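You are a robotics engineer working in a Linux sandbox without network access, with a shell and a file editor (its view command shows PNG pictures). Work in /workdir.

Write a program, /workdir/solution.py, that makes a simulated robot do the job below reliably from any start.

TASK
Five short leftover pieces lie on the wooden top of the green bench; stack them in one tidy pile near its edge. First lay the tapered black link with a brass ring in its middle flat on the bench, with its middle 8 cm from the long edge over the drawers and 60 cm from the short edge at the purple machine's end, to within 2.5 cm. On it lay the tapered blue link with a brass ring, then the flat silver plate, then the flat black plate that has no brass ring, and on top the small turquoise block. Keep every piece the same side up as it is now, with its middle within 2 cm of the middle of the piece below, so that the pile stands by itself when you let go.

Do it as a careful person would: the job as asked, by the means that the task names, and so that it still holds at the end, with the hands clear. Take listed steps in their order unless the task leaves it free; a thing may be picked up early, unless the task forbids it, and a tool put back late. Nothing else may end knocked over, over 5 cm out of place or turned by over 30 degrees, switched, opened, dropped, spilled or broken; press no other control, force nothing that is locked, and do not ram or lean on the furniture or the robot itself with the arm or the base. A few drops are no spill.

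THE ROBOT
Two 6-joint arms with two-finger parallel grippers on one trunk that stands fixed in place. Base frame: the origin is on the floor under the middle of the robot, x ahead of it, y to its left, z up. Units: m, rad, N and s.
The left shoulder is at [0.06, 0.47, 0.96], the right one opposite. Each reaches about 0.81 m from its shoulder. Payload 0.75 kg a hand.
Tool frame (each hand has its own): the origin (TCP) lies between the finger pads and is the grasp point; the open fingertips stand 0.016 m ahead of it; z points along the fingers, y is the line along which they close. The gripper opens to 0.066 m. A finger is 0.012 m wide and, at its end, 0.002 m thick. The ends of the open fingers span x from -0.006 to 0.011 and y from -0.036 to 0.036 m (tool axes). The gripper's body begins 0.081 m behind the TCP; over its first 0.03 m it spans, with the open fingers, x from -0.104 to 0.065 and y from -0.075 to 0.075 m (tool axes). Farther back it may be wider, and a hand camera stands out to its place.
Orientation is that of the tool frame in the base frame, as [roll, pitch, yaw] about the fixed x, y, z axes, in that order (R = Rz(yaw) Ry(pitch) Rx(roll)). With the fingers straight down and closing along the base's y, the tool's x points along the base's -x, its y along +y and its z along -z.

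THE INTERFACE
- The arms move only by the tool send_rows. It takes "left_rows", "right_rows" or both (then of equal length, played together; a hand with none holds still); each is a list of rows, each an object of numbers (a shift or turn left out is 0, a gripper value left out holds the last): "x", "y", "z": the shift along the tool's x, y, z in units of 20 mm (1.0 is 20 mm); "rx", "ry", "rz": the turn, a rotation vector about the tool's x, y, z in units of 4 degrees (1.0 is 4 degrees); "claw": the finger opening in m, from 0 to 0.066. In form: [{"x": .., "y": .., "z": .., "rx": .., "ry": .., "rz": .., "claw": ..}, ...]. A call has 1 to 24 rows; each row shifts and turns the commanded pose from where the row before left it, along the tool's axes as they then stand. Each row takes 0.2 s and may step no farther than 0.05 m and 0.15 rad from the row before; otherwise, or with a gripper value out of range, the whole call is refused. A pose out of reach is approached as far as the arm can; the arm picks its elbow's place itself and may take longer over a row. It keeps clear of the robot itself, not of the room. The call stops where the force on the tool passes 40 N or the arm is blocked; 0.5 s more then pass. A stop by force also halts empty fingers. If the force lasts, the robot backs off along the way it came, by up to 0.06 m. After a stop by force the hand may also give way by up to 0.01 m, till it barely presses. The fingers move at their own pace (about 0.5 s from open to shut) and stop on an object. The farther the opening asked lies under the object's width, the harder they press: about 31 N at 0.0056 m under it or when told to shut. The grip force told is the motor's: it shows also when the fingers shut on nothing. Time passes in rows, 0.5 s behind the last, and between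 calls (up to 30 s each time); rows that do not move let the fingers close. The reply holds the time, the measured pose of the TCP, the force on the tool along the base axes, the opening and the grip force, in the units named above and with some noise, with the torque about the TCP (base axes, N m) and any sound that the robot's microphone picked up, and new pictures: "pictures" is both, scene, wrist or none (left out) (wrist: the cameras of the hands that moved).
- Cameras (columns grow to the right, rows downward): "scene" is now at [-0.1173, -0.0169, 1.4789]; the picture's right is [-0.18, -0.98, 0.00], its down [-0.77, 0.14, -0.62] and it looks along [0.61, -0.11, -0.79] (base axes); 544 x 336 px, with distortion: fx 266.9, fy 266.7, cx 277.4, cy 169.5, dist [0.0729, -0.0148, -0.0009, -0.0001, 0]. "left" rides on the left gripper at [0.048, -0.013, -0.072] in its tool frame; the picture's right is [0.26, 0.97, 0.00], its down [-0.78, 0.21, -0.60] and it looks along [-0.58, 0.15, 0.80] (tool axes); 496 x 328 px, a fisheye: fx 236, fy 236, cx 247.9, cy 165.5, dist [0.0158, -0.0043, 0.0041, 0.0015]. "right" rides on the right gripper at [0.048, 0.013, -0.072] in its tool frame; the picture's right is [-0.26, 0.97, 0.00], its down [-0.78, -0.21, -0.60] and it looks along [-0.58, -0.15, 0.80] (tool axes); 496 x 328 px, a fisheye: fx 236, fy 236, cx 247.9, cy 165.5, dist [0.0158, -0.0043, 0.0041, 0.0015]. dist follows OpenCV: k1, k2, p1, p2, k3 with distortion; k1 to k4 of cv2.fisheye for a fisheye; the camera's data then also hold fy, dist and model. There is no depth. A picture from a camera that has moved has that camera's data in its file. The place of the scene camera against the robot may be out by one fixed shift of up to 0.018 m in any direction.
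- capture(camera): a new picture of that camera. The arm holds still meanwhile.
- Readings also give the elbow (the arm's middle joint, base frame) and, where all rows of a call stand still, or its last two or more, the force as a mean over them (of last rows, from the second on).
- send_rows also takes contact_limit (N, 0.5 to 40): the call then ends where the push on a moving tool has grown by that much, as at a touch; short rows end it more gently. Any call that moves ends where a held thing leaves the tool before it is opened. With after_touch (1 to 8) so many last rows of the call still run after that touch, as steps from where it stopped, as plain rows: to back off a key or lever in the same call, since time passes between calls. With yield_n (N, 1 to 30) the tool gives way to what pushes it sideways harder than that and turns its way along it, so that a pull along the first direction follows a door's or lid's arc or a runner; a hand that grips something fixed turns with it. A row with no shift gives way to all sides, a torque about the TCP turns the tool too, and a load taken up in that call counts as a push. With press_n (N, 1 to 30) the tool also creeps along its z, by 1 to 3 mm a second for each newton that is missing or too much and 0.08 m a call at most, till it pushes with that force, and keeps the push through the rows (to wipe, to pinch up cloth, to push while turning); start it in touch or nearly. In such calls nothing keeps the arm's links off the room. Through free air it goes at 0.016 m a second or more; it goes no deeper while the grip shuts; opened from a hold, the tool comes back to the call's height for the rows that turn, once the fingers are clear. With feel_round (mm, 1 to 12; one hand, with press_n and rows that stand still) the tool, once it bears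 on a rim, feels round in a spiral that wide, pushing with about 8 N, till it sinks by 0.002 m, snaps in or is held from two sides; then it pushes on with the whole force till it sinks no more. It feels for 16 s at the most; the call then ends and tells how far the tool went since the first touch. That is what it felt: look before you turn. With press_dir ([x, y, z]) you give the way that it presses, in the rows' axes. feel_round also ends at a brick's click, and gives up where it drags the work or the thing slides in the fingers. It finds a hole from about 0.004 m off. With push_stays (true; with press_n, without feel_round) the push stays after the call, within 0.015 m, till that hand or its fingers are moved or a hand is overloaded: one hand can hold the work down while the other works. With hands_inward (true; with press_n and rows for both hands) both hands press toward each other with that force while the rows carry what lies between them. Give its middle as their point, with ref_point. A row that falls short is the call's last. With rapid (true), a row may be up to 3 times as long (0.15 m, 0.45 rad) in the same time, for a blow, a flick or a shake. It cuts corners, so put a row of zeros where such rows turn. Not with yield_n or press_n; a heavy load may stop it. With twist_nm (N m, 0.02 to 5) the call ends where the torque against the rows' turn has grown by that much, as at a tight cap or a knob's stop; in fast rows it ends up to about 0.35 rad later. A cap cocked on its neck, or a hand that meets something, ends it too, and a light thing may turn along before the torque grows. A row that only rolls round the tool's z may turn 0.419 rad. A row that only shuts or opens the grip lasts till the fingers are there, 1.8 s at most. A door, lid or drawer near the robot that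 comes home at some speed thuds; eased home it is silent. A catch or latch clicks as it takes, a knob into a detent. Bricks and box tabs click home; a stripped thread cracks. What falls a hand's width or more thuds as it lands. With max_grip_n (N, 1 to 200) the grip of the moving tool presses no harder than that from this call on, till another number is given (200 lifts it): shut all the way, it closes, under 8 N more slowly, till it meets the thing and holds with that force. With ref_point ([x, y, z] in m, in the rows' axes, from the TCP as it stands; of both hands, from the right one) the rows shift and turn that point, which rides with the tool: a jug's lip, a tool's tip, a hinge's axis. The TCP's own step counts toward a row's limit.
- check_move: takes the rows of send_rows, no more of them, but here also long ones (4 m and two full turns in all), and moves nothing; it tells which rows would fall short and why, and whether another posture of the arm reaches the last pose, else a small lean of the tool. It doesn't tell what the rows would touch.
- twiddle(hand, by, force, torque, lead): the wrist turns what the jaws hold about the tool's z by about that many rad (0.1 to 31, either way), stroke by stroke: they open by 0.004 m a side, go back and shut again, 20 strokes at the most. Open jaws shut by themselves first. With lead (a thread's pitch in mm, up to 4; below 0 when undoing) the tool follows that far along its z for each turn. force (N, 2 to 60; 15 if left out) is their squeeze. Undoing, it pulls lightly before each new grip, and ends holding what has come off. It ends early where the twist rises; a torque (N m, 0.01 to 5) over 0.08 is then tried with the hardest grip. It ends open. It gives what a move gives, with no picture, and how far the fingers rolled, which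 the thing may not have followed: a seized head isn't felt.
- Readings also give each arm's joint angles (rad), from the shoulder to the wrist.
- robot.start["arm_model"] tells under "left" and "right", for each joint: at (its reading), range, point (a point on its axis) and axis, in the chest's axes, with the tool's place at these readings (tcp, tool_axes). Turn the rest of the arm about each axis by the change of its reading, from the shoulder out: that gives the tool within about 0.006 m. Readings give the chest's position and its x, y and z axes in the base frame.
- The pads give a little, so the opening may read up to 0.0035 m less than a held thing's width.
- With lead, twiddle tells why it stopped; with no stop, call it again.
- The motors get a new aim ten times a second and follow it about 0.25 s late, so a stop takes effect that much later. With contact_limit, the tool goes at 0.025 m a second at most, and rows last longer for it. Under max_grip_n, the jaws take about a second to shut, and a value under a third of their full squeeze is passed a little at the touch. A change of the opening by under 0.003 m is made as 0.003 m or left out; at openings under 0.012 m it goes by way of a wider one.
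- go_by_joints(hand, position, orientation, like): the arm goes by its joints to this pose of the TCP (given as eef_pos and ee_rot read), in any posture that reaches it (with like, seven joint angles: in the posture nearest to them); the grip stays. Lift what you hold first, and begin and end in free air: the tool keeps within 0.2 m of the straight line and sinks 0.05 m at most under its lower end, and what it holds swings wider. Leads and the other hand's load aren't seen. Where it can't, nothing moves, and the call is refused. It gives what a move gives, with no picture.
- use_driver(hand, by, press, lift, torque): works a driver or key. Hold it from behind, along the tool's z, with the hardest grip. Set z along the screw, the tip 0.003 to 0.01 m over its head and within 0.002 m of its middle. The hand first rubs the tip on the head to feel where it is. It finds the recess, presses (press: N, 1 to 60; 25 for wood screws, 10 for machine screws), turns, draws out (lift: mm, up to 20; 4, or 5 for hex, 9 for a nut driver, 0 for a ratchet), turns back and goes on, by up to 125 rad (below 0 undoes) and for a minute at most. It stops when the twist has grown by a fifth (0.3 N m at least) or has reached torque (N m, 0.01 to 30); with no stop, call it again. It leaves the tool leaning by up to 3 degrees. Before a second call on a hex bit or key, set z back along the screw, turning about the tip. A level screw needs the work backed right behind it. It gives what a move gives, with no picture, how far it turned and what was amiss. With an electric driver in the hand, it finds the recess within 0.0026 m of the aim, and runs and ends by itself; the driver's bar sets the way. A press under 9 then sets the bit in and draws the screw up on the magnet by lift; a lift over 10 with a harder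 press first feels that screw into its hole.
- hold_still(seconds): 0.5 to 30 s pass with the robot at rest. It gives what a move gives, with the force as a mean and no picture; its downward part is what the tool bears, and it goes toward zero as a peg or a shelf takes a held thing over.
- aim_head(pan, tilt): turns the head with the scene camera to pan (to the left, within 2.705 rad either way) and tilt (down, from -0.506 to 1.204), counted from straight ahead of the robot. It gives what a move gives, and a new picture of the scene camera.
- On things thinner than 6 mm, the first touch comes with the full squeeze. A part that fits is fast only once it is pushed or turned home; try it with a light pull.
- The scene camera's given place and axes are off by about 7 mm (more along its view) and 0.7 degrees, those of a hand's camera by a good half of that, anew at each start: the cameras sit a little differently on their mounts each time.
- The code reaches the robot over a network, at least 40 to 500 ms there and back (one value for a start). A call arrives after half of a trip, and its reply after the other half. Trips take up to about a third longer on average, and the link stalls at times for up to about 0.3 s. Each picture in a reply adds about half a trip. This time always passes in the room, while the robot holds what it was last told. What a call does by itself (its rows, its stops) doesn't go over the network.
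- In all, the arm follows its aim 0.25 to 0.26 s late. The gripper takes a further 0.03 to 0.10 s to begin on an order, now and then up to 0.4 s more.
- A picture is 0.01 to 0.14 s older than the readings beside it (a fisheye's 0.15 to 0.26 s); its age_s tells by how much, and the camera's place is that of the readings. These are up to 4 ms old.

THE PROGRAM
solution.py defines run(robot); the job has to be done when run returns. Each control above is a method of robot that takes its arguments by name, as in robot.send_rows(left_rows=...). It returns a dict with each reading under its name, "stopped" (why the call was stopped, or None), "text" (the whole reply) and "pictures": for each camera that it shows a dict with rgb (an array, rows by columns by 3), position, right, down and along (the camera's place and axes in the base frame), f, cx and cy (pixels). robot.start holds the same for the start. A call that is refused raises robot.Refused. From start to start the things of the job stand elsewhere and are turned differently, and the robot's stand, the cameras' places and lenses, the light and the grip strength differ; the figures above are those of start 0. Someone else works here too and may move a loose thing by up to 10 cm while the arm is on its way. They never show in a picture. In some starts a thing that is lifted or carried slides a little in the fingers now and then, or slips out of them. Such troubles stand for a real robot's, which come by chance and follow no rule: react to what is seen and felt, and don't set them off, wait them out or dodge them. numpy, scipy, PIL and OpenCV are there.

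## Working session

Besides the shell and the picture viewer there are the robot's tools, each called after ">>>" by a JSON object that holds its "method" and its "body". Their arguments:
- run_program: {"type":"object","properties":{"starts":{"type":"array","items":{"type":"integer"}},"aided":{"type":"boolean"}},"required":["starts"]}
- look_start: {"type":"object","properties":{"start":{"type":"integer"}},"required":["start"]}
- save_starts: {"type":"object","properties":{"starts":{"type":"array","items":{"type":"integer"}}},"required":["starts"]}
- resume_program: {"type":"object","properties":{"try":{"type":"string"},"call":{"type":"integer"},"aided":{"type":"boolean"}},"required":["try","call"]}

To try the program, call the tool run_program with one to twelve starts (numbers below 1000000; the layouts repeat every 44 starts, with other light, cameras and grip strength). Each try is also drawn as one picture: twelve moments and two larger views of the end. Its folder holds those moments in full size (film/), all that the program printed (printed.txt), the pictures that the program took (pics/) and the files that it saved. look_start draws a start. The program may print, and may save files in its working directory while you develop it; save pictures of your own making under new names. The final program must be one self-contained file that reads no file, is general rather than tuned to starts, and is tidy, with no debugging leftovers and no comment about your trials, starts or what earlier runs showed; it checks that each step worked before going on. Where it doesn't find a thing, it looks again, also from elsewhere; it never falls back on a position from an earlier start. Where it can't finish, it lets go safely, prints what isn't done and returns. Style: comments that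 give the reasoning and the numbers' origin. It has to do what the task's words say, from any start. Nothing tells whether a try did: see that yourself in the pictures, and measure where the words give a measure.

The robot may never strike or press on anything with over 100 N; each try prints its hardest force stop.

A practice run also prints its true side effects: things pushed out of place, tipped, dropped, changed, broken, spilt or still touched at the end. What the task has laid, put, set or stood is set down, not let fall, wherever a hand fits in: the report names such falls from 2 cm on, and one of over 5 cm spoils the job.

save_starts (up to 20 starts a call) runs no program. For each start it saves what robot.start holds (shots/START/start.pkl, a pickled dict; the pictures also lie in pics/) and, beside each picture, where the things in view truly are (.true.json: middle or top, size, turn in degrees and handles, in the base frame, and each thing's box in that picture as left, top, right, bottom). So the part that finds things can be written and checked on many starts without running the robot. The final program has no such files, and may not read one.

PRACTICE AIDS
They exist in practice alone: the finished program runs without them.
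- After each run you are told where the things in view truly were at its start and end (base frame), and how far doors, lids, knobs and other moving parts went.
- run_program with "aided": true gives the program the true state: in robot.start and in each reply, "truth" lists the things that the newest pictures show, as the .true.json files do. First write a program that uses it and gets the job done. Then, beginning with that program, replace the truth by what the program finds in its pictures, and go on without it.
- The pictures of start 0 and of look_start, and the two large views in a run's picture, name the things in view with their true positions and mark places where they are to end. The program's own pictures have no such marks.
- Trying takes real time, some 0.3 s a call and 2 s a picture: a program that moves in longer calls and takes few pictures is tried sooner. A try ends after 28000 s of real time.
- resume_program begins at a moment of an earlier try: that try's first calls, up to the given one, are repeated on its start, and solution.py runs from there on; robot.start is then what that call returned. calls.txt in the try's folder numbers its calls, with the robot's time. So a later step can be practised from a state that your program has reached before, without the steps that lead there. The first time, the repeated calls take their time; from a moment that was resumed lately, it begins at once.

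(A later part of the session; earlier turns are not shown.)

```bash
cd /workdir; cat src/30_vision* src/40_arm*
```

```text
# ---------------------------------------------------------------- vision

class Estimate:
    """A pose that depends on uncertain numbers: their mean (state) and covariance."""

    def __init__(self, pose_at, sigma):
        self.pose_at = pose_at
        self.state = np.zeros(len(sigma))
        self.cov = np.diag(np.square(sigma))

    @property
    def pose(self):
        return self.pose_at(self.state)

    def loosen(self, sigma):
        self.cov = self.cov + np.diag(np.square(sigma))

    def slope(self, state):
        """The nudge of the pose per unit of each of the numbers."""
        here, step = self.pose_at(state), 1e-5
        return np.stack([self.pose_at(state + d).minus(here) / step
                         for d in step * np.eye(len(state))], 1)


class Body(Estimate):
    """A solid near a given pose; sigma covers its shift and its turn."""

    def __init__(self, solid, pose, sigma=(1e-6,) * 6):
        super().__init__(pose.nudged, sigma)
        self.solid = solid


class View:
    """One picture: its lens, its colours, and the part of it that the hand doesn't cover."""

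    def __init__(self, picture):
        self.rgb = cv2.GaussianBlur(picture["rgb"].astype(np.float32), (0, 0), 0.7)
        self.focal = np.array([picture["f"], picture["fy"]])
        self.centre = np.array([picture["cx"], picture["cy"]])
        self.dist, self.fisheye = picture["dist"], picture["model"] == "fisheye"
        axes = np.array([picture["right"], picture["down"], picture["along"]]).T
        self.told = Pose(picture["position"], Rotation.from_matrix(axes).as_matrix())
        self.free = np.zeros(self.rgb.shape[:2], np.uint8)
        self.free[3:-3, 3:-3] = 1

    def pixels(self, points):
        """Pixels of points in the camera's frame, and whether they show."""
        x, y, z = np.moveaxis(points, -1, 0)
        k = self.dist
        if self.fisheye:
            radius = np.hypot(x, y) + 1e-12
            angle = np.minimum(np.arctan2(radius, z), 1.6)
            scale = angle * np.polyval([*k[3::-1], 1], angle ** 2) / radius
            u, v, in_lens = x * scale, y * scale, angle < 1.07    # black corners lie beyond
        else:
            a, b = np.clip([x, y] / np.maximum(z, 1e-6), -2, 2)
            r2 = a * a + b * b
            scale = np.polyval([k[4], k[1], k[0], 1], r2)
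            u = a * scale + 2 * k[2] * a * b + k[3] * (r2 + 2 * a * a)
            v = b * scale + 2 * k[3] * a * b + k[2] * (r2 + 2 * b * b)
            in_lens = r2 < 3
        uv = np.stack([u, v], -1) * self.focal + self.centre
        column, row = np.moveaxis(np.clip(uv, 0, np.array(self.free.shape[::-1]) - 1), -1, 0)
        return uv, in_lens & (self.free[row.astype(int), column.astype(int)] > 0)

    def cover(self, things, camera):
        """Rule out the pixels that these things take up, with a rim of 3 pixels."""
        for solid, pose in things:
            outline = cv2.convexHull(self.pixels((camera.inverse() @ pose)(solid.points))[0]
                                     .round().astype(np.int32))
            cv2.fillConvexPoly(self.free, outline, 0)
            cv2.polylines(self.free, [outline], True, 0, 6)

    @staticmethod
    def sample(image, uv):
        return cv2.remap(image, uv.astype(np.float32), None, cv2.INTER_LINEAR,
                         borderMode=cv2.BORDER_REPLICATE)

    @cached_property
    def likeness(self):
        """For each colour, how much every pixel looks like it (0 to 1).

        Red minus blue over brightness (warmth) is 0.3 to 0.6 for wood, half of the wood's for
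        the floor, within 0.15 of zero for black and silver, and under -0.4 for blue and
        turquoise.  Green lies 0.3 to 0.6 of the way from red to blue in the first of these and
        over 0.7 in the second.  Black has under 0.6 of the wood's brightness, silver over 0.7.
        Green minus blue over brightness is up to 0.45 for wood and 0.8 for the yellow stool.
        """
        red, green, blue = np.moveaxis(self.rgb, -1, 0)
        bright = self.rgb.mean(-1) + 1
        warmth, yellow = (red - blue) / bright, ramp((green - blue) / bright, 0.5, 0.65)
        woody = (warmth > 0.25) & (bright > 80)
        if woody.any():
            wood_warmth, wood_bright = np.percentile(warmth[woody], 65), np.median(bright[woody])
        else:
            wood_warmth, wood_bright = 0.45, 160.0
        bright = bright / wood_bright
        warmth = warmth * np.minimum(bright / 0.75, 1)       # colours bleed into dark pixels
        hue = (green - red) / np.maximum(blue - red, 1)
        other = np.maximum(ramp(warmth / wood_warmth, 0.7, 0.4), ramp(bright, 0.68, 0.48))
        grey, cold = other * ramp(warmth, -0.4, -0.2), ramp(warmth, -0.05, -0.25)
        images = {"wood": ramp(warmth / wood_warmth, 0.55, 0.8) * (1 - yellow),
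                  "any": other,
                  "black": grey * ramp(bright, 0.75, 0.55),
                  "silver": grey * ramp(bright, 0.5, 0.7),
                  "blue": cold * ramp(hue, 0.7, 0.6) * ramp(hue, -0.1, 0.1),
                  "turquoise": cold * ramp(hue, 0.6, 0.7)}
        return {colour: image.astype(np.float32) for colour, image in images.items()}

    def edge_offsets(self, uv, normal, reach, wood_ends=False):
        """Distance along each normal to the best colour edge within reach, and its strength.

        With wood_ends, edges don't count whose darker side is wood, such as the bench's rim.
        """
        offsets = np.arange(-np.ceil(reach) - 1, np.ceil(reach) + 1.1, 0.5)
        line = uv[:, None] + offsets[:, None] * normal[:, None]
        tangent = normal[:, None, ::-1] * [1, -1]
        colour = sum(self.sample(self.rgb, line + k * tangent) for k in (-1.2, 0, 1.2)) / 3
        change = np.linalg.norm(colour[:, 2:] - colour[:, :-2], axis=-1)
        before, here, after = change[:, :-2], change[:, 1:-1], change[:, 2:]
        offsets = offsets[2:-2]
        # Grain and wood figure stay under 5 grey levels a pixel.
        peaks = (here >= before) & (here > after) & (here > 5)
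        if wood_ends:
            darker = np.sign((colour[:, 1:-3] - colour[:, 3:-1]).sum(-1))[..., None]
            beyond = line[:, 2:-2] + 2.5 * darker * normal[:, None]
            peaks &= self.sample(self.likeness["wood"], beyond) < 0.5
        merit = peaks * np.sqrt(here) * np.exp(-(offsets / reach) ** 2)
        best = np.arange(len(uv)), merit.argmax(1)
        bend = np.minimum(before[best] - 2 * here[best] + after[best], -1e-6)
        return (offsets[best[1]] + 0.25 * (before[best] - after[best]) / bend * peaks[best],
                here[best] * peaks[best])


def contour(view, camera, solid, pose, screens):
    """Edge points of a solid that show: their places, pixels and steps along the edge."""
    towards = pose.inverse()(camera.p) - solid.points
    towards /= np.linalg.norm(towards, axis=1)[:, None]
    facing1, facing2 = (towards * solid.face1).sum(1), (towards * solid.face2).sum(1)
    keep = facing1 * facing2 < 0
    if solid is not BENCH:      # whose top and rim look alike; on the pieces square edges show
        keep |= (np.minimum(facing1, facing2) > 0.15) & ((solid.face1 * solid.face2).sum(1) < 0.3)
    points = pose(solid.points[keep])
    uv, shows = view.pixels(camera.inverse()(points))
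    shows &= ~hidden(screens, camera.p, points)
    return points[shows], uv[shows], solid.steps[keep][shows] @ pose.R.T


class EdgeFit:
    """Camera and bodies moved, within their uncertainty, till their edges meet the picture's.

    Gauss-Newton with a shrinking search reach (pixels) and robust weights, from the present
    states or those in `starts`.  Nothing changes until `adopt` is called.
    """

    def __init__(self, view, camera, bodies, reaches, starts=(), screens=()):
        self.parts = [camera] + bodies
        ends = np.cumsum([len(part.state) for part in self.parts])
        self.slots = {part: slice(end - len(part.state), end)
                      for part, end in zip(self.parts, ends)}
        prior = np.concatenate([part.state for part in self.parts])
        stiffness = block_diag(*[np.linalg.inv(part.cov) for part in self.parts])
        self.state = np.concatenate([dict(starts).get(part, part.state) for part in self.parts])
        for reach in reaches:
            slopes, offsets, weights, owners = self._measure(view, reach, list(screens))
            change = np.zeros_like(prior)
            for _ in range(3):
                misses = offsets - slopes @ change
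                trust = weights / (1 + (misses / (0.35 * reach)) ** 2) / max(0.7, reach / 3) ** 2
                self.information = stiffness + slopes.T @ (slopes * trust[:, None])
                change = np.linalg.solve(self.information, slopes.T @ (trust * offsets)
                                         - stiffness @ (self.state - prior))
            self.state = self.state + change
        met = (np.abs(misses) < 1.2) & (weights > 0)
        strain = (self.state - prior) @ stiffness @ (self.state - prior)
        self.merit = (weights * np.exp(-2 * misses ** 2)).sum() - 0.5 * strain
        # The share of each body's contour that met an edge; a short contour proves little.
        self.support = {body: met[owners == i].sum() / max((owners == i).sum(), 20)
                        for i, body in enumerate(bodies)}

    def _measure(self, view, reach, screens):
        camera, *bodies = self.parts
        eye = self.pose(camera)
        into, eye_slope = eye.inverse(), camera.slope(self.state[self.slots[camera]])
        screens += [(body.solid, self.pose(body)) for body in bodies if body.solid is not BENCH]
        rows = [(np.zeros((0, len(self.state))), [], [], [])]
        for i, body in enumerate(bodies):
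            pose = self.pose(body)
            points, uv, steps = contour(view, eye, body.solid, pose, screens)
            if not len(points):
                continue
            flow = np.stack([view.pixels(into(points + d))[0] - uv
                             for d in 1e-5 * np.eye(3)], -1) / 1e-5
            along = np.einsum("nij,nj->ni", flow, steps)
            spacing = np.linalg.norm(along, axis=1) + 1e-9
            normal = along[:, ::-1] * [1, -1] / spacing[:, None]
            offsets, strength = view.edge_offsets(uv, normal, reach, body.solid is BENCH)
            pull = np.einsum("ni,nij->nj", normal, flow)
            slopes = np.zeros((len(points), len(self.state)))
            slopes[:, self.slots[camera]] = -np.c_[pull, np.cross(points - eye.p, pull)] @ eye_slope
            slopes[:, self.slots[body]] = np.c_[pull, np.cross(points - pose.p, pull)] \
                @ body.slope(self.state[self.slots[body]])
            # Points under 5 pixels apart share their blur, so they count for less.
            weights = np.minimum(spacing / 5, 1) * ramp(strength, 4, 15)
            rows.append((slopes, offsets, weights, np.full(len(points), i)))
        return map(np.concatenate, zip(*rows))

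    def pose(self, part):
        return part.pose_at(self.state[self.slots[part]])

    def adopt(self):
        cov = np.linalg.inv(self.information)
        for part, slot in self.slots.items():
            part.state, part.cov = self.state[slot], cov[slot, slot]


def top_view(view, camera, image, centre, half, cell, screens):
    """The image on a square grid in the level plane through centre; which cells show."""
    ticks = np.arange(-round(half / cell), round(half / cell) + 1) * cell
    grid = centre + np.stack([*np.meshgrid(ticks, ticks), np.zeros((len(ticks),) * 2)], -1)
    uv, shows = view.pixels(camera.inverse()(grid))
    shows[shows] = ~hidden(screens, camera.p, grid[shows])
    return grid, view.sample(image, uv), shows


def match(view, camera, image, solid, around, radius, yaws, cell, screens=(), avoid=()):
    """Best (score, pose) of a solid lying flat within radius of the pose `around`.

    The score is the image's mean in a band inside the solid's silhouette less that in a band
    round it: 1 for a perfect patch, 0 for an even area.  What doesn't show counts for nothing.
    """
    band_cells = round((40 if solid is BENCH else 9) * MM / cell)
    half_cells = round(1.3 * np.abs(solid.corners).max() / cell) + band_cells
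    middle = around.p + UP * solid.corners[:, 2].mean()
    grid, values, shows = top_view(view, camera, image, middle, radius + half_cells * cell, cell,
                                   screens)
    if solid is not BENCH:
        shows &= BENCH.distance(grid * (1, 1, 0)) < MM
    evidence = ((values - 0.5) * shows).astype(np.float32)
    allowed = np.linalg.norm(grid - middle, axis=-1) <= radius
    for place in avoid:
        allowed &= np.linalg.norm((grid - place)[..., :2], axis=-1) > 25 * MM
    best = -np.inf, around
    for yaw in yaws:
        sight = flat(around.p, yaw)(solid.corners) - camera.p
        shadow = camera.p + sight * ((middle - camera.p)[2] / sight[:, 2:])
        outline = ((shadow - middle)[:, :2] / cell + half_cells) * 16
        inside = np.zeros((2 * half_cells + 1,) * 2, np.float32)
        cv2.fillConvexPoly(inside, cv2.convexHull(outline.astype(np.int32)), 1, shift=4)
        disc = cv2.getStructuringElement(cv2.MORPH_ELLIPSE, (2 * band_cells + 1,) * 2)
        inner = inside - cv2.erode(inside, disc) if solid is BENCH else inside
        outer = cv2.dilate(inside, disc) - inside
        score = cv2.filter2D(evidence, -1, inner / inner.sum() - outer / outer.sum(),
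                             borderType=cv2.BORDER_CONSTANT)
        at = np.unravel_index(np.where(allowed, score, -1).argmax(), score.shape)
        if score[at] > best[0]:
            best = score[at], flat((*grid[at][:2], around.p[2]), yaw)
    return best


def shows_brass(view, camera, top):
    """Whether a ring shows in the middle of this top face.

    There, red minus blue stands 25 grey levels or more over what it is towards the ends.
    """
    spots = np.array([box((x - 7, x, x + 7), (-7, 0, 7), [0]) for x in (-25, 0, 25)]) * MM
    colours = view.sample(view.rgb, view.pixels(camera.inverse()(top(spots)))[0]).mean(1)
    return (colours[:, 0] - colours[:, 2]) @ (-0.5, 1, -0.5) > 13


# ---------------------------------------------------------------- the arms

class Setback(Exception):
    """A step didn't go as meant; the job lets go, looks again and plans anew."""


FINGERS_DOWN = np.diag([-1.0, 1.0, -1.0])
JOINTS = np.arange(6)
# Ranges from the arm model, in this program's angles: waist, shoulder, elbow (0 is straight),
# forearm roll, wrist pitch, tool roll.  The waist is kept to the front.
JOINT_MIN = np.array([-1.6, -1.6, 0.0, -3.05, 0.1, -3.05])
JOINT_MAX = np.array([1.6, 1.41, 2.9, 3.05, 2.19, 3.05])
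STRAIGHTEST = 0.25      # elbow angle that leaves 5 mm of reach
# How far the command has to lead each joint (rad) when it turns down and when it turns up.
# Friction and gravity add up when shoulder and elbow lift the hand, else they nearly cancel.
TYPICAL_LAG = np.array([[-3, -36, -15, -3, -4, -3], [4, -3, 2, 3, 5, 4]]) * 1e-3


class Arm:
    """One arm: its kinematics, where its hand truly is, and moves that allow for friction."""

    def __init__(self, robot, side):
        self.robot, self.side = robot, side
        model = robot.start["arm_model"][side]
        chain = np.array([*np.array(model["point"])[[1, 3, 5]], model["tcp"]])
        self.shoulder = chain[0] + robot.start["chest position"]
        self.upper, self.fore, self.wrist = np.linalg.norm(np.diff(chain, axis=0), axis=1)
        self.stand = Pose()         # the robot's base in the bench's frame
        self.load = None            # the held piece, as a Body in the tool's frame
        self._read(robot.start)
        self.command, self.seen_at = self.joints, self.joints
        self.lag, self.way = TYPICAL_LAG.copy(), np.ones(6, int)
        # The readings' error acts like an offset of about 1.5 degrees in each joint, plus the
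        # centimetre by which the head camera misplaces the robot.
        self.camera = Estimate(lambda state: self._hand_at(state) @ self.mount,
                               [1.5 * DEG] * 6 + [10 * MM] * 3)
        self.mount = self.forward(self.joints).inverse() @ View(robot.start["pictures"][side]).told
        # Parked, the hand is drawn in, high, and out of the head camera's way.
        outward = np.sign(self.shoulder[1])
        self.parked = self.inverse(Pose(self.shoulder + (0.17, 0.23 * outward, 0.17),
                                        rot_z(0.9 * outward) @ FINGERS_DOWN))

    def forward(self, joints):
        """The tool's pose in the base frame."""
        upper = rot_z(joints[0]) @ rot_y(joints[1])
        fore = upper @ rot_y(joints[2])
        tool = fore @ rot_z(joints[3]) @ rot_y(joints[4]) @ rot_z(joints[5])
        return Pose(self.shoulder + self.upper * upper[:, 2] + self.fore * fore[:, 2]
                    + self.wrist * tool[:, 2], tool)

    def inverse(self, tool, straightest=0.0):
        """Joints, elbow up, for a pose in the base frame; one too far out is drawn in level."""
        x, y, z = tool.p - self.wrist * tool.R[:, 2] - self.shoulder
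        a, b = self.upper, self.fore
        cosine = min((x * x + y * y + z * z - a * a - b * b) / (2 * a * b), np.cos(straightest))
        elbow = np.arccos(cosine)
        shoulder = np.arccos(z / np.sqrt(a * a + b * b + 2 * a * b * cosine)) \
            - np.arctan2(b * np.sin(elbow), a + b * cosine)
        waist = np.arctan2(y, x)
        rest = (rot_z(waist) @ rot_y(shoulder + elbow)).T @ tool.R
        return np.array([waist, shoulder, elbow, np.arctan2(rest[1, 2], rest[0, 2]),
                         np.arccos(rest[2, 2]), np.arctan2(rest[2, 1], -rest[2, 0])])

    def _hand_at(self, error, joints=None):
        joints = self.joints if joints is None else joints
        return (self.stand @ self.forward(joints + error[:6])).shifted(error[6:])

    def hand(self, joints=None):
        """Where the tool truly is, now or at these readings."""
        return self._hand_at(self.camera.state, joints)

    def joints_for(self, hand):
        """The readings at which the tool truly has this pose."""
        error = self.camera.state
        return self.inverse(self.stand.inverse() @ hand.shifted(-error[6:]),
                            STRAIGHTEST + max(error[2], 0)) - error[:6]

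    def _read(self, reply):
        turn = Rotation.from_euler("xyz", reply[self.side + "_ee_rot"]).as_matrix()
        self.joints = self.inverse(Pose(reply[self.side + "_eef_pos"], turn))
        self.opening = reply[self.side + "_opening"]
        self.reply = reply

    def _send(self, commands, claw=None, **options):
        """Command the joints through these angles, in rows well inside the robot's limits."""
        rows, pose = [], self.forward(self.command)
        for start, end in zip([self.command] + commands, commands):
            step = self.forward(end).minus(pose)
            count = 1 + int(max(np.linalg.norm(step[:3]) / 0.04, np.linalg.norm(step[3:]) / 0.13))
            for joints in np.linspace(start, end, count + 1)[1:]:
                last, pose = pose, self.forward(joints)
                shift, turn = pose.minus(last).reshape(2, 3) @ last.R
                rows.append(dict(zip(("x", "y", "z", "rx", "ry", "rz"),
                                     [*shift / (20 * MM), *turn / (4 * DEG)])))
        if claw is not None:
            rows[0]["claw"] = claw
        self.command = commands[-1]
        for first in range(0, len(rows), 24):
            self._read(self.robot.send_rows(**{self.side + "_rows": rows[first:first + 24]},
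                                            **options))
            if self.reply["stopped"]:
                self.command = self.joints + self.lag[self.way, JOINTS]
                raise Setback(self.reply["stopped"])

    def _drive(self, path, learn=True):
        """Take the joints along a path, each one led by its lag for the way that it turns."""
        held, command, moved, commands = self.joints, self.command, np.zeros(6, bool), []
        for joints in path:
            turning = np.abs(joints - held) > 1.5e-3
            self.way = np.where(turning, joints > held, self.way)
            held = np.where(turning, joints, held)
            command = np.where(turning, joints + self.lag[self.way, JOINTS], command)
            moved |= turning
            commands.append(command)
        self._send(commands)
        if learn:
            self.lag[self.way, JOINTS] += 0.7 * moved * np.clip(held - self.joints, -0.02, 0.02)

    def follow(self, hands, learn=True):
        """Go through these true poses of the tool, one each 0.2 s."""
        path = [self.joints_for(hand) for hand in hands]
        if np.abs(np.diff([self.joints] + path, axis=0)).max() > 1:
            raise Setback(f"the {self.side} wrist would have to flip")
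        self._drive(path, learn)

    def line(self, hand, step=15 * MM, learn=True):
        start = self.hand()
        change = hand.minus(start)
        count = 1 + int(max(np.linalg.norm(change[:3]) / step, np.linalg.norm(change[3:]) / 0.08))
        self.follow([start.nudged(change * share) for share in np.linspace(0, 1, count + 1)[1:]],
                    learn)

    def settle(self, hand, within=1.5 * MM):
        """Go to a pose and work off what friction leaves; gives the miss that remains."""
        for _ in range(6):
            self.line(hand, step=8 * MM)
            miss = np.linalg.norm(self.hand().p - hand.p)
            if miss < within:
                break
        return miss

    def touch_down(self, hand):
        """Go down to a pose and on till the hand stops following; then take the push off.

        The force readings are mostly friction, but the arm is soft (about 1 N a millimetre),
        so a step of 4 mm that it doesn't follow tells a touch, and presses only lightly.
        """
        self.line(hand.shifted(-2 * MM * UP), step=4 * MM, learn=False)
        aim = self.joints_for(hand.shifted(-2 * MM * UP))
        for depth in np.arange(6, 60, 4) * MM:
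            before, last = self.hand().p[2], aim
            aim = self.joints_for(hand.shifted(-depth * UP))
            self._send([self.command + aim - last])
            if before - self.hand().p[2] < 1.2 * MM and self.hand().p[2] > hand.p[2] - depth + MM:
                break
        self._send([self.joints + self.lag[self.way, JOINTS]])

    def swing(self, joints):
        """Go by the joints, through free air."""
        change = np.abs(joints - self.joints)
        count = 1 + int(max(change.sum() / 0.14, change[:3].sum() / 0.08))
        self._drive(np.linspace(self.joints, joints, count + 1)[1:])

    def _drawn_in(self, joints):
        """The same waist and rolls with the arm folded as when parked."""
        return np.where([0, 1, 1, 0, 1, 0], self.parked, joints)

    def reach_out(self, hand):
        """From the parked pose to a pose over the bench: turn first, so as to pass the wheel."""
        above = self.joints_for(hand.shifted(0.07 * UP))
        self.swing(self._drawn_in(above))
        self.swing(above)
        self.line(hand, step=25 * MM)

    def park(self):
        self.swing(self._drawn_in(self.joints))
        self.swing(self.parked)
        # Rows are relative, and a stop resets the command; this absolute move pins it again.
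        tool = self.forward(self.command)
        try:
            self._read(self.robot.go_by_joints(
                hand=self.side, position=list(tool.p), like=self.reply[self.side + "_joint angles"],
                orientation=list(Rotation.from_matrix(tool.R).as_euler("xyz"))))
            self.lag = TYPICAL_LAG.copy()
        except self.robot.Refused:
            pass

    def grip(self, opening):
        self._send([self.command] * 3, claw=opening)

    def picture(self):
        """A picture after two still rows, since it is up to 0.26 s older than the readings."""
        self._send([self.command] * 2, pictures="wrist")
        # The readings' error drifts with the posture, by about 1.5 % of the way gone.
        gone = np.linalg.norm(self.joints - self.seen_at)
        self.camera.loosen([2e-3 + 0.015 * min(gone, 1)] * 6 + [(0.5 + 2 * min(gone, 1)) * MM] * 3)
        self.seen_at = self.joints
        return View(self.reply["pictures"][self.side])

    def calibrate(self):
        """Find how the camera sits on the hand (up to 1 cm off) from the fingers in its picture."""
        for opening in (WIDE_OPEN, 50 * MM, 40 * MM):
            self.grip(opening)
            view, parts = self.picture(), fingers(self.opening)
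            blades = [Body(*part) for part in parts[::2]]
            camera = Body(None, self.mount, [5 * MM] * 3 + [0.3 * DEG] * 3)
            starts = [(0, 0, 0)] + box(*[(-4 * MM, 4 * MM)] * 3)
            fit = max((EdgeFit(view, camera, blades, (15, 10, 6, 4, 3, 2, 2),
                               {camera: np.r_[start, 0, 0, 0]}, parts[1::2]) for start in starts),
                      key=lambda fit: fit.merit)
            if min(fit.support.values()) > 0.55:
                self.mount = fit.pose(camera)
                return
```

```bash
cd /workdir; cat src/50_world* src/60_plan*
```

```text
# ---------------------------------------------------------------- what lies where

class Piece:
    def __init__(self, name, solid, colour):
        self.name, self.solid, self.colour = name, solid, colour
        self.body = None        # where it lies; None while it is held or lost
        self.under = None       # the piece that it lies on

    @property
    def pose(self):
        return self.body.pose

    @property
    def top(self):
        """The pose of a piece lying squarely on this one."""
        return self.pose.shifted(UP * self.solid.size[2])

    def lay(self, pose, under=None, doubt=3 * MM):
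        """Take it to lie flat at this place; the doubt holds for its middle and its ends."""
        place = (*pose.p[:2], under.top.p[2] if under else 0.0)
        sigma = doubt, doubt, 0.5 * MM if under else 1e-6, 1e-6, 1e-6, doubt / 0.05
        self.body, self.under = Body(self.solid, flat(place, pose.yaw), sigma), under

    def yaws(self, turns):
        """Its yaw plus each of the turns; a link's taper also tells its two ends apart."""
        flips = (0, np.pi) if self.solid in TURNED else (0,)
        return [self.pose.yaw + turn + flip for turn in turns for flip in flips]


class World:
    """The bench and the things on it, as the cameras tell them."""

    def __init__(self, robot):
        self.robot = robot
        self.pieces = [Piece(*entry) for entry in ORDER]
        self.clutter = []       # other loose things, as (solid, pose)
        self.guess, self.told = Pose(), Pose()
        # The head camera's error on its mount, then the error of the robot's guessed stand.
        self.head = Estimate(
            lambda state: self.stand(state) @ self.told @ Pose().nudged(state[:6]),
            [9 * MM] * 3 + [0.7 * DEG] * 3 + [30 * MM] * 2 + [3 * DEG])

    def stand(self, state):
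        """The robot's base in the bench's frame."""
        return self.guess.nudged(np.r_[state[6:8], 0, 0, 0, state[8]])

    def lying(self):
        return [piece for piece in self.pieces if piece.body]

    def uncovered(self):
        return [piece for piece in self.lying()
                if not any(other.under is piece for other in self.lying())]

    def obstacles(self, but=None):
        return FIXTURES + self.clutter + [(piece.solid, piece.pose)
                                          for piece in self.lying() if piece is not but]

    def support_at(self, place):
        """The uncovered piece, if any, on which something with its middle there would rest."""
        for piece in self.uncovered():
            level = np.array([*place[:2], piece.pose.p[2] + 5 * MM])
            if piece.solid.distance(piece.pose.inverse()(level)) < 0:
                return piece
        return None

    def head_view(self, pan, tilt=0.8):
        return View(self.robot.aim_head(pan=pan, tilt=tilt)["pictures"]["scene"])

    def _aim(self, view):
        self.told = view.told
        self.head.loosen([0.5 * MM] * 3 + [0.05 * DEG] * 3 + [0.5 * MM] * 2 + [0.05 * DEG])

    def find_bench(self):
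        """Fit the bench's outline in three pictures, which between them show both its ends.

        Its known size corrects the head camera's height and tilt, on which the 60 cm hang.
        """
        for tilt in (0.8, 0.7, 0.9):
            views = [self.head_view(pan, tilt) for pan in (-0.5, 0.55, 0.0)]
            # Any bench whose corner is within reach of the right arm, squarely or not.
            _, bench = match(views[0], views[0].told, views[0].likeness["wood"], BENCH,
                             Pose((0.3, -0.6, BENCH_HEIGHT)), 0.45, np.arange(-15, 16, 1.5) * DEG,
                             10 * MM)
            self.guess, bench, support = bench.inverse(), Body(BENCH, Pose()), {}
            unsure = self.head.state, self.head.cov
            # Each round weighs all three pictures anew, so that none can lead the others astray.
            for reach in (12, 12, 10, 8, 6, 4, 3, 2, 2):
                starts = {self.head: self.head.state}
                self.head.state, self.head.cov = unsure
                for view in views:
                    self._aim(view)
                    fit = EdgeFit(view, self.head, [bench], [reach], starts, FIXTURES)
                    fit.adopt()
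                    support[view] = fit.support[bench]
            if min(support.values()) > 0.5:
                return views[::-1]
            self.head.state, self.head.cov = unsure
        raise Setback("the bench's edges can't be made out")

    def track(self, view, camera):
        """Refine the camera and the uncovered pieces near their known places; gives those seen."""
        eye, slope = camera.pose, camera.slope(camera.state)
        spread = slope @ camera.cov @ slope.T
        covered = [(p.solid, p.pose) for p in self.lying() if p not in self.uncovered()]
        screens, found = FIXTURES + covered, {}
        for piece in self.uncovered():
            sight = piece.pose.p - eye.p
            distance = np.linalg.norm(sight)
            # From afar and flatter than 22 degrees a piece is only a sliver.
            if -sight[2] < 0.37 * distance - 0.02 or not view.pixels(eye.inverse()(
                    piece.pose(piece.solid.corners)))[1].any():
                continue
            # A camera's error moves the piece along the bench by more, the flatter the sight.
            lever = np.c_[np.eye(3), np.cross(np.eye(3), sight).T]
            shift = (np.eye(3) - np.outer(sight, UP) / sight[2]) @ lever
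            doubt = np.sqrt(np.trace(shift @ spread @ shift.T) + np.trace(piece.body.cov[:2, :2]))
            # Glare can turn black to grey, so on bare wood anything else counts half.
            image = view.likeness[piece.colour]
            image = image if piece.under else (image + view.likeness["any"]) / 2
            score, pose = match(view, eye, image, piece.solid, piece.pose,
                                min(2.5 * doubt + 10 * MM, 0.06),
                                piece.yaws(np.arange(-12, 13, 4) * DEG),
                                max(MM, distance / 400), screens)
            if score > 0.35:
                found[piece] = pose
        return self._fit(view, camera, found, screens)

    def _fit(self, view, camera, found, screens):
        """Fit the found pieces and the bench; pieces whose edges don't bear out are dropped."""
        while True:
            bodies, starts = {}, {}
            for piece, pose in found.items():
                turn = wrap(pose.yaw - piece.pose.yaw)
                body = Body(TURNED[piece.solid] if abs(turn) > np.pi / 2 else piece.solid, piece.pose)
                # Between two pictures a piece may have been nudged, and the map isn't exact.
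                body.cov = piece.body.cov
                body.loosen([1.5 * MM] * 2 + [1e-6] * 3 + [1.5 * DEG])
                bodies[piece] = body
                starts[body] = np.r_[pose.p - piece.pose.p, 0, 0, wrap(turn, np.pi)]
            # The pieces first pull the camera near enough for the bench's edge to be found.
            rough = EdgeFit(view, camera, list(bodies.values()), (5, 4, 3), starts, screens)
            fit = EdgeFit(view, camera, [*bodies.values(), Body(BENCH, Pose())], (8, 5, 3, 2, 1.5),
                          {part: rough.state[slot] for part, slot in rough.slots.items()}, screens)
            worst = min(found, key=lambda piece: fit.support[bodies[piece]], default=None)
            if worst is None or fit.support[bodies[worst]] > 0.4:
                break
            del found[worst]
        fit.adopt()
        for piece, body in bodies.items():
            # What is hidden under a piece is taken to have stayed with it.
            change, below = (body.pose.p - piece.pose.p) * (1, 1, 0), piece.under
            piece.body, piece.solid = body, body.solid
            while below:
                below.body.state = below.body.state + np.r_[change, 0, 0, 0]
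                below = below.under
        return set(found)

    def search(self, view, camera, piece):
        """Look for a lost piece all over the part of the bench that an arm may reach."""
        image, around, radius = view.likeness[piece.colour], flat((0.2, 0.7, 0), 0), 0.6
        avoid = [other.pose.p for other in self.lying()]
        for _ in range(3):
            # The silhouette changes with the place, so match coarsely, then again on the spot.
            _, rough = match(view, camera.pose, image, piece.solid, around, radius,
                             np.arange(0, 180, 10) * DEG, 2.5 * MM, FIXTURES, avoid)
            piece.lay(rough)
            score, pose = match(view, camera.pose, image, piece.solid, rough, 10 * MM,
                                piece.yaws(np.arange(-9, 10, 3) * DEG), 1.5 * MM, FIXTURES, avoid)
            piece.lay(pose, doubt=10 * MM)
            if score < 0.4:
                break
            if shows_brass(view, camera.pose, piece.top) == (piece.solid in TURNED) \
                    and piece in self._fit(view, camera, {piece: pose}, FIXTURES):
                return
            avoid.append(pose.p)
        piece.body = None

    def find_clutter(self, view):
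        """Box the dark or blue patches that are neither piece nor fixture, as 25 mm high."""
        cell, eye, like = 4 * MM, self.head.pose, view.likeness
        known = FIXTURES + [(piece.solid, piece.pose) for piece in self.lying()]
        grid, values, shows = top_view(view, eye, like["any"] - like["silver"],
                                       np.array([0.2, 0.7, 3 * MM]), 0.6, cell, known)
        # Blur and shadows reach 25 mm beyond the things that are known.
        shows = cv2.erode(shows.astype(np.uint8), np.ones((13, 13), np.uint8))
        patches = shows * (values > 0.5) * (grid[..., 0] > 0.01) * (grid[..., 0] < 0.4)
        patches = cv2.morphologyEx(patches, cv2.MORPH_OPEN, np.ones((4, 4), np.uint8))
        self.clutter = []
        for outline in cv2.findContours(patches, cv2.RETR_EXTERNAL, cv2.CHAIN_APPROX_NONE)[0]:
            places = grid[outline[:, 0, 1], outline[:, 0, 0], :2] / MM
            corners = cv2.boxPoints(cv2.minAreaRect(places.astype(np.float32)))
            self.clutter.append((Solid(prism(corners, (0, 25)), 8), Pose()))

    def survey(self, views=()):
        """Bring the map up to date with the head camera; gives the pieces that are still lost."""
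        goal = self.stand(self.head.state).inverse()(GOAL.p)
        ahead = np.arctan2(goal[1] - self.told.p[1], goal[0] - self.told.p[0] + 0.1)
        others = (self.head_view(ahead + pan, tilt)
                  for pan, tilt in ((0, 0.8), (-0.35, 0.9), (0.35, 0.7)))
        seen = set()
        for count, view in enumerate(itertools.chain(views, others)):
            self._aim(view)
            seen |= self.track(view, self.head)
            # A piece that is gone uncovers the one below, which has to be checked in its turn.
            while gone := [piece for piece in self.uncovered() if piece not in seen]:
                for piece in gone:
                    piece.body, piece.under = None, None
                seen |= self.track(view, self.head)
            for piece in self.pieces:
                if not piece.body:
                    self.search(view, self.head, piece)
                    seen.add(piece)
            if count == 0:
                first = view
            if len(self.lying()) == len(self.pieces):
                break
        self._aim(first)
        self.find_clutter(first)
        return [piece for piece in self.pieces if not piece.body]


# ---------------------------------------------------------------- planning

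# `hold` is the tool's pose in the piece's frame.  The open fingers come down `aside` off the
# piece's middle line, and `skew` degrees off square to it.
Grasp = namedtuple("Grasp", "arm hold opening aside skew cost")
CARRY = 30 * MM         # clears the other pieces (20 mm), yet too low for a slip to flip one
DETOUR = 8.0            # cost of a stop on the way; costs of about 1 are mild drawbacks


def grasps(arm, solid, skews=(0,), asides=(0,)):
    """Grips across the piece's width.

    Leaning the hand along the piece adds up to 13 cm of reach; beyond 40 degrees the gripper's
    body would meet the bench.  A positive lean raises the camera, which then sees better.
    """
    _, width, height = solid.size
    leans = (-45, -40, -35, -30, -22, -12, 0, 12, 22, 30, 35, 40)
    for flip, lean, skew, aside in itertools.product((0, 180), leans, skews, asides):
        turn = rot_z((flip + skew) * DEG) @ rot_y(lean * DEG) @ FINGERS_DOWN
        # The tips' lower corner ends a fifth of the piece's height, 2.5 mm or more, over its base.
        low = max(height / 5, 2.5 * MM) + TIP_HALF_WIDTH * abs(np.sin(lean * DEG))
        # The stretch of the pads that lies beside the piece is centred on it.
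        pad = (height - low) / 2 / np.cos(lean * DEG)
        hold = Pose(UP * (height + low) / 2 - (TIP_AHEAD - pad) * turn[:, 2], turn)
        opening = WIDE_OPEN if skew else width + 20 * MM
        cost = (1.5 if lean > 0 else 2.5) * (lean / 40) ** 2 + 4 * (skew / 30) ** 2
        yield Grasp(arm, hold, opening, aside * MM * turn[:, 1], skew, cost + abs(aside) / 20)


def backed(hand, height):
    """The tool drawn back along its fingers till it is so much higher."""
    return hand.shifted(height * hand.R[:, 2] / hand.R[2, 2])


def hand_parts(hand, opening):
    return [(solid, hand @ pose) for solid, pose in fingers(opening)] \
        + [(solid, hand) for solid in BODY]


def gap(parts, obstacles):
    """Least distance between two sets of (solid, pose), up to 3 cm; negative if they overlap."""
    points = np.vstack([pose(solid.points) for solid, pose in parts])
    least = 30 * MM
    low, high = points.min(0) - least, points.max(0) + least
    for solid, pose in obstacles:
        corners = pose(solid.corners)
        if (corners.min(0) < high).all() and (corners.max(0) > low).all():
            theirs = pose(solid.points)
            least = min(least, solid.distance(pose.inverse()(points)).min(),
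                        *(part.distance(at.inverse()(theirs)).min() for part, at in parts))
    return least


def strain(arm, hand):
    """Cost of a pose for the joints: it grows near a straight elbow and near their ends."""
    joints = arm.joints_for(hand.shifted(15 * MM * UP))
    elbow = joints[2] + min(arm.camera.state[2], 0)
    room = np.minimum(joints - JOINT_MIN, JOINT_MAX - joints).min()
    if elbow < STRAIGHTEST + 0.08 or room < 0.08:
        return np.inf
    return 6 * ramp(elbow, 0.8, 0.33) ** 2 + 3 * ramp(room, 0.4, 0.08) ** 2


def cheapest(options, extra):
    """The best (cost, item), where extra(item) adds to the cost and is slow to work out."""
    best = np.inf, None
    for cost, item in sorted(options, key=lambda option: option[0]):
        if cost >= best[0]:
            break
        cost += extra(item)
        if cost < best[0]:
            best = cost, item
    return best


class Planner:
    """Ways to take one piece to a goal: straight there, or by a stop where it is gripped anew.

    A stop serves to change hands, or to bring in a piece that only a skewed grip can reach.
    Without a goal the piece is only put out of the way.
    """

    def __init__(self, world, arms, piece, goal):
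        self.arms, self.piece, self.goal = arms, piece, goal
        self.obstacles = world.obstacles(but=piece)

    def crowding(self, grasp, place, gripping=False):
        """Cost of the open hand's nearness to things.

        The fingers' backs slope, so they may graze what is fixed, but their tips have to pass
        the piece that they go for.
        """
        hand = place @ grasp.hold.shifted(grasp.aside * gripping)
        parts = hand_parts(hand, grasp.opening)
        jaws, body = parts[:-len(BODY)], parts[-len(BODY):]
        body += hand_parts(backed(hand, 40 * MM), grasp.opening)        # on its way in and out
        rooms = np.array([gap(jaws, self.obstacles), gap(jaws, [(self.piece.solid, place)]),
                          gap(body, self.obstacles + [(BENCH, Pose())])])
        tight = ramp(rooms, np.array([10, 9, 16]) * MM, np.array([-5, 1, 2]) * MM)
        return np.inf if tight.max() == 1 else tight ** 2 @ (9, 4, 6)

    @cached_property
    def ends(self):
        """The goal either way round; none if the piece itself has no room there."""
        above = self.goal.shifted(3 * MM * UP)
        level = [(solid, pose) for solid, pose in self.obstacles
                 if pose(solid.corners)[:, 2].max() > above.p[2]]
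        if gap([(self.piece.solid, above)], level) < 3 * MM:
            return []
        return [self.goal, self.goal @ flat((0, 0, 0), np.pi)]

    @cached_property
    def stops(self):
        """Free places on the bench, off the pile's site, with the cost of going on from each."""
        finals = [(grasp.cost + strain(arm, end @ grasp.hold) + self.crowding(grasp, end), grasp)
                  for arm in self.arms for grasp in grasps(arm, self.piece.solid)
                  for end in (self.ends if self.goal else [])]
        finals = [final for final in finals if np.isfinite(final[0])]
        stops = []
        for x, y, yaw in itertools.product((0.08, 0.12, 0.16, 0.22), np.arange(0.3, 1.0, 0.05),
                                           (0, 45, 90, 135)):
            place = flat((x, y, 0), yaw * DEG)
            if gap([(self.piece.solid, place)], self.obstacles + [(LINK, GOAL)]) < 30 * MM:
                continue
            cost = 0.0
            if self.goal:
                cost = cheapest(
                    [(cost + strain(grasp.arm, place @ grasp.hold), grasp) for cost, grasp in finals],
                    lambda grasp: self.crowding(grasp, place))[0]
            if np.isfinite(cost):
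                cost += DETOUR + 4 * place.apart(GOAL)
                stops += [(cost, place), (cost, place @ flat((0, 0, 0), np.pi))]
        return stops

    def _reach(self, grasp, start, places):
        """The best of these (cost, place) for a piece that is held by this grasp at start."""
        def extra(place):
            cost = self.crowding(grasp, place)
            return cost if np.isfinite(cost) and self.route(grasp, start, place) else np.inf

        return cheapest([(cost + strain(grasp.arm, place @ grasp.hold) + 3 * place.apart(start)
                          + 2 * (self._turn(grasp, start, place) / np.pi) ** 2, place)
                         for cost, place in places], extra)

    def onward(self, grasp, start):
        """The cost of the rest of the way, and the next place for the piece."""
        best = np.inf, None
        if self.goal and not grasp.skew:
            best = self._reach(grasp, start, [(0.0, end) for end in self.ends])
        if best[0] > DETOUR:
            best = min(best, self._reach(grasp, start, self.stops), key=lambda option: option[0])
        return best

    def choose(self):
        """The best grasp on the piece as it lies, or None."""
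        start = self.piece.pose
        if self.goal and not self.ends:
            return None

        def extra(grasp):
            cost = self.crowding(grasp, start, gripping=True)
            return cost + self.onward(grasp, start)[0] if np.isfinite(cost) else cost

        options = [grasp for arm in self.arms for grasp in itertools.chain(
            grasps(arm, self.piece.solid, asides=(-7, -4, 0, 4, 7)),
            grasps(arm, self.piece.solid, skews=(-40, -34, -27, -20, -10, 10, 20, 27, 34, 40)))]
        return cheapest([(grasp.cost + strain(grasp.arm, self.grip_pose(grasp)), grasp)
                         for grasp in options], extra)[1]

    def grip_pose(self, grasp):
        return self.piece.pose @ grasp.hold.shifted(grasp.aside)

    def hover(self, grasp):
        """A pose behind the grip that is clear of things by more than the arm may be off."""
        for height in np.arange(0.08, 0.17, 0.02):
            hand = grasp.arm.hand(grasp.arm.joints_for(backed(self.grip_pose(grasp), height)))
            if gap(hand_parts(hand, grasp.opening), self.obstacles) > 29 * MM:
                break
        return hand

    @staticmethod
    def _turn(grasp, start, end):
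        """The piece's turn between two places, the way round that waist and tool roll can go."""
        change = grasp.arm.joints_for(end @ grasp.hold) - grasp.arm.joints_for(start @ grasp.hold)
        rolled = change[0] - change[5]
        return rolled + wrap(end.yaw - start.yaw - rolled)

    def route(self, grasp, start, end, over=10 * MM):
        """Tool poses that carry the piece level and low from start to just over end, or None."""
        arm, turn, length = grasp.arm, self._turn(grasp, start, end), end.apart(start)
        shares = np.linspace(0, 1, 2 + int(max(length / 0.02, abs(turn) / 0.1)))
        for low in CARRY + np.arange(3) * 25 * MM:
            # It climbs only on the last 15 cm, to be over a pile by the last 10.
            heights = np.maximum.reduce([
                np.full(len(shares), low),
                (start.p[2] + over) * ramp(shares * length, 0.15, 0.1),
                (end.p[2] + over) * ramp((1 - shares) * length, 0.15, 0.1)])
            hands = [flat((*(start.p + (end.p - start.p) * share)[:2], height),
                          start.yaw + turn * share) @ grasp.hold
                     for share, height in zip(shares, heights)]
            path = np.array([arm.joints_for(hand) for hand in hands])
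            if np.abs(np.diff(path, axis=0)).max() > 0.5 or (path < JOINT_MIN).any() \
                    or (path > JOINT_MAX).any():
                return None
            if all(self._clear(grasp, arm.hand(joints)) for joints in path[1::2]):
                return hands
        return None

    def _clear(self, grasp, hand):
        """Whether the hand and its load pass here, with the load's middle over the bench."""
        load = hand @ grasp.hold.inverse()
        parts = [(self.piece.solid, load)] + hand_parts(hand, self.piece.solid.size[1])
        return load.p[0] > 0 and gap(parts, self.obstacles) > 5 * MM
```

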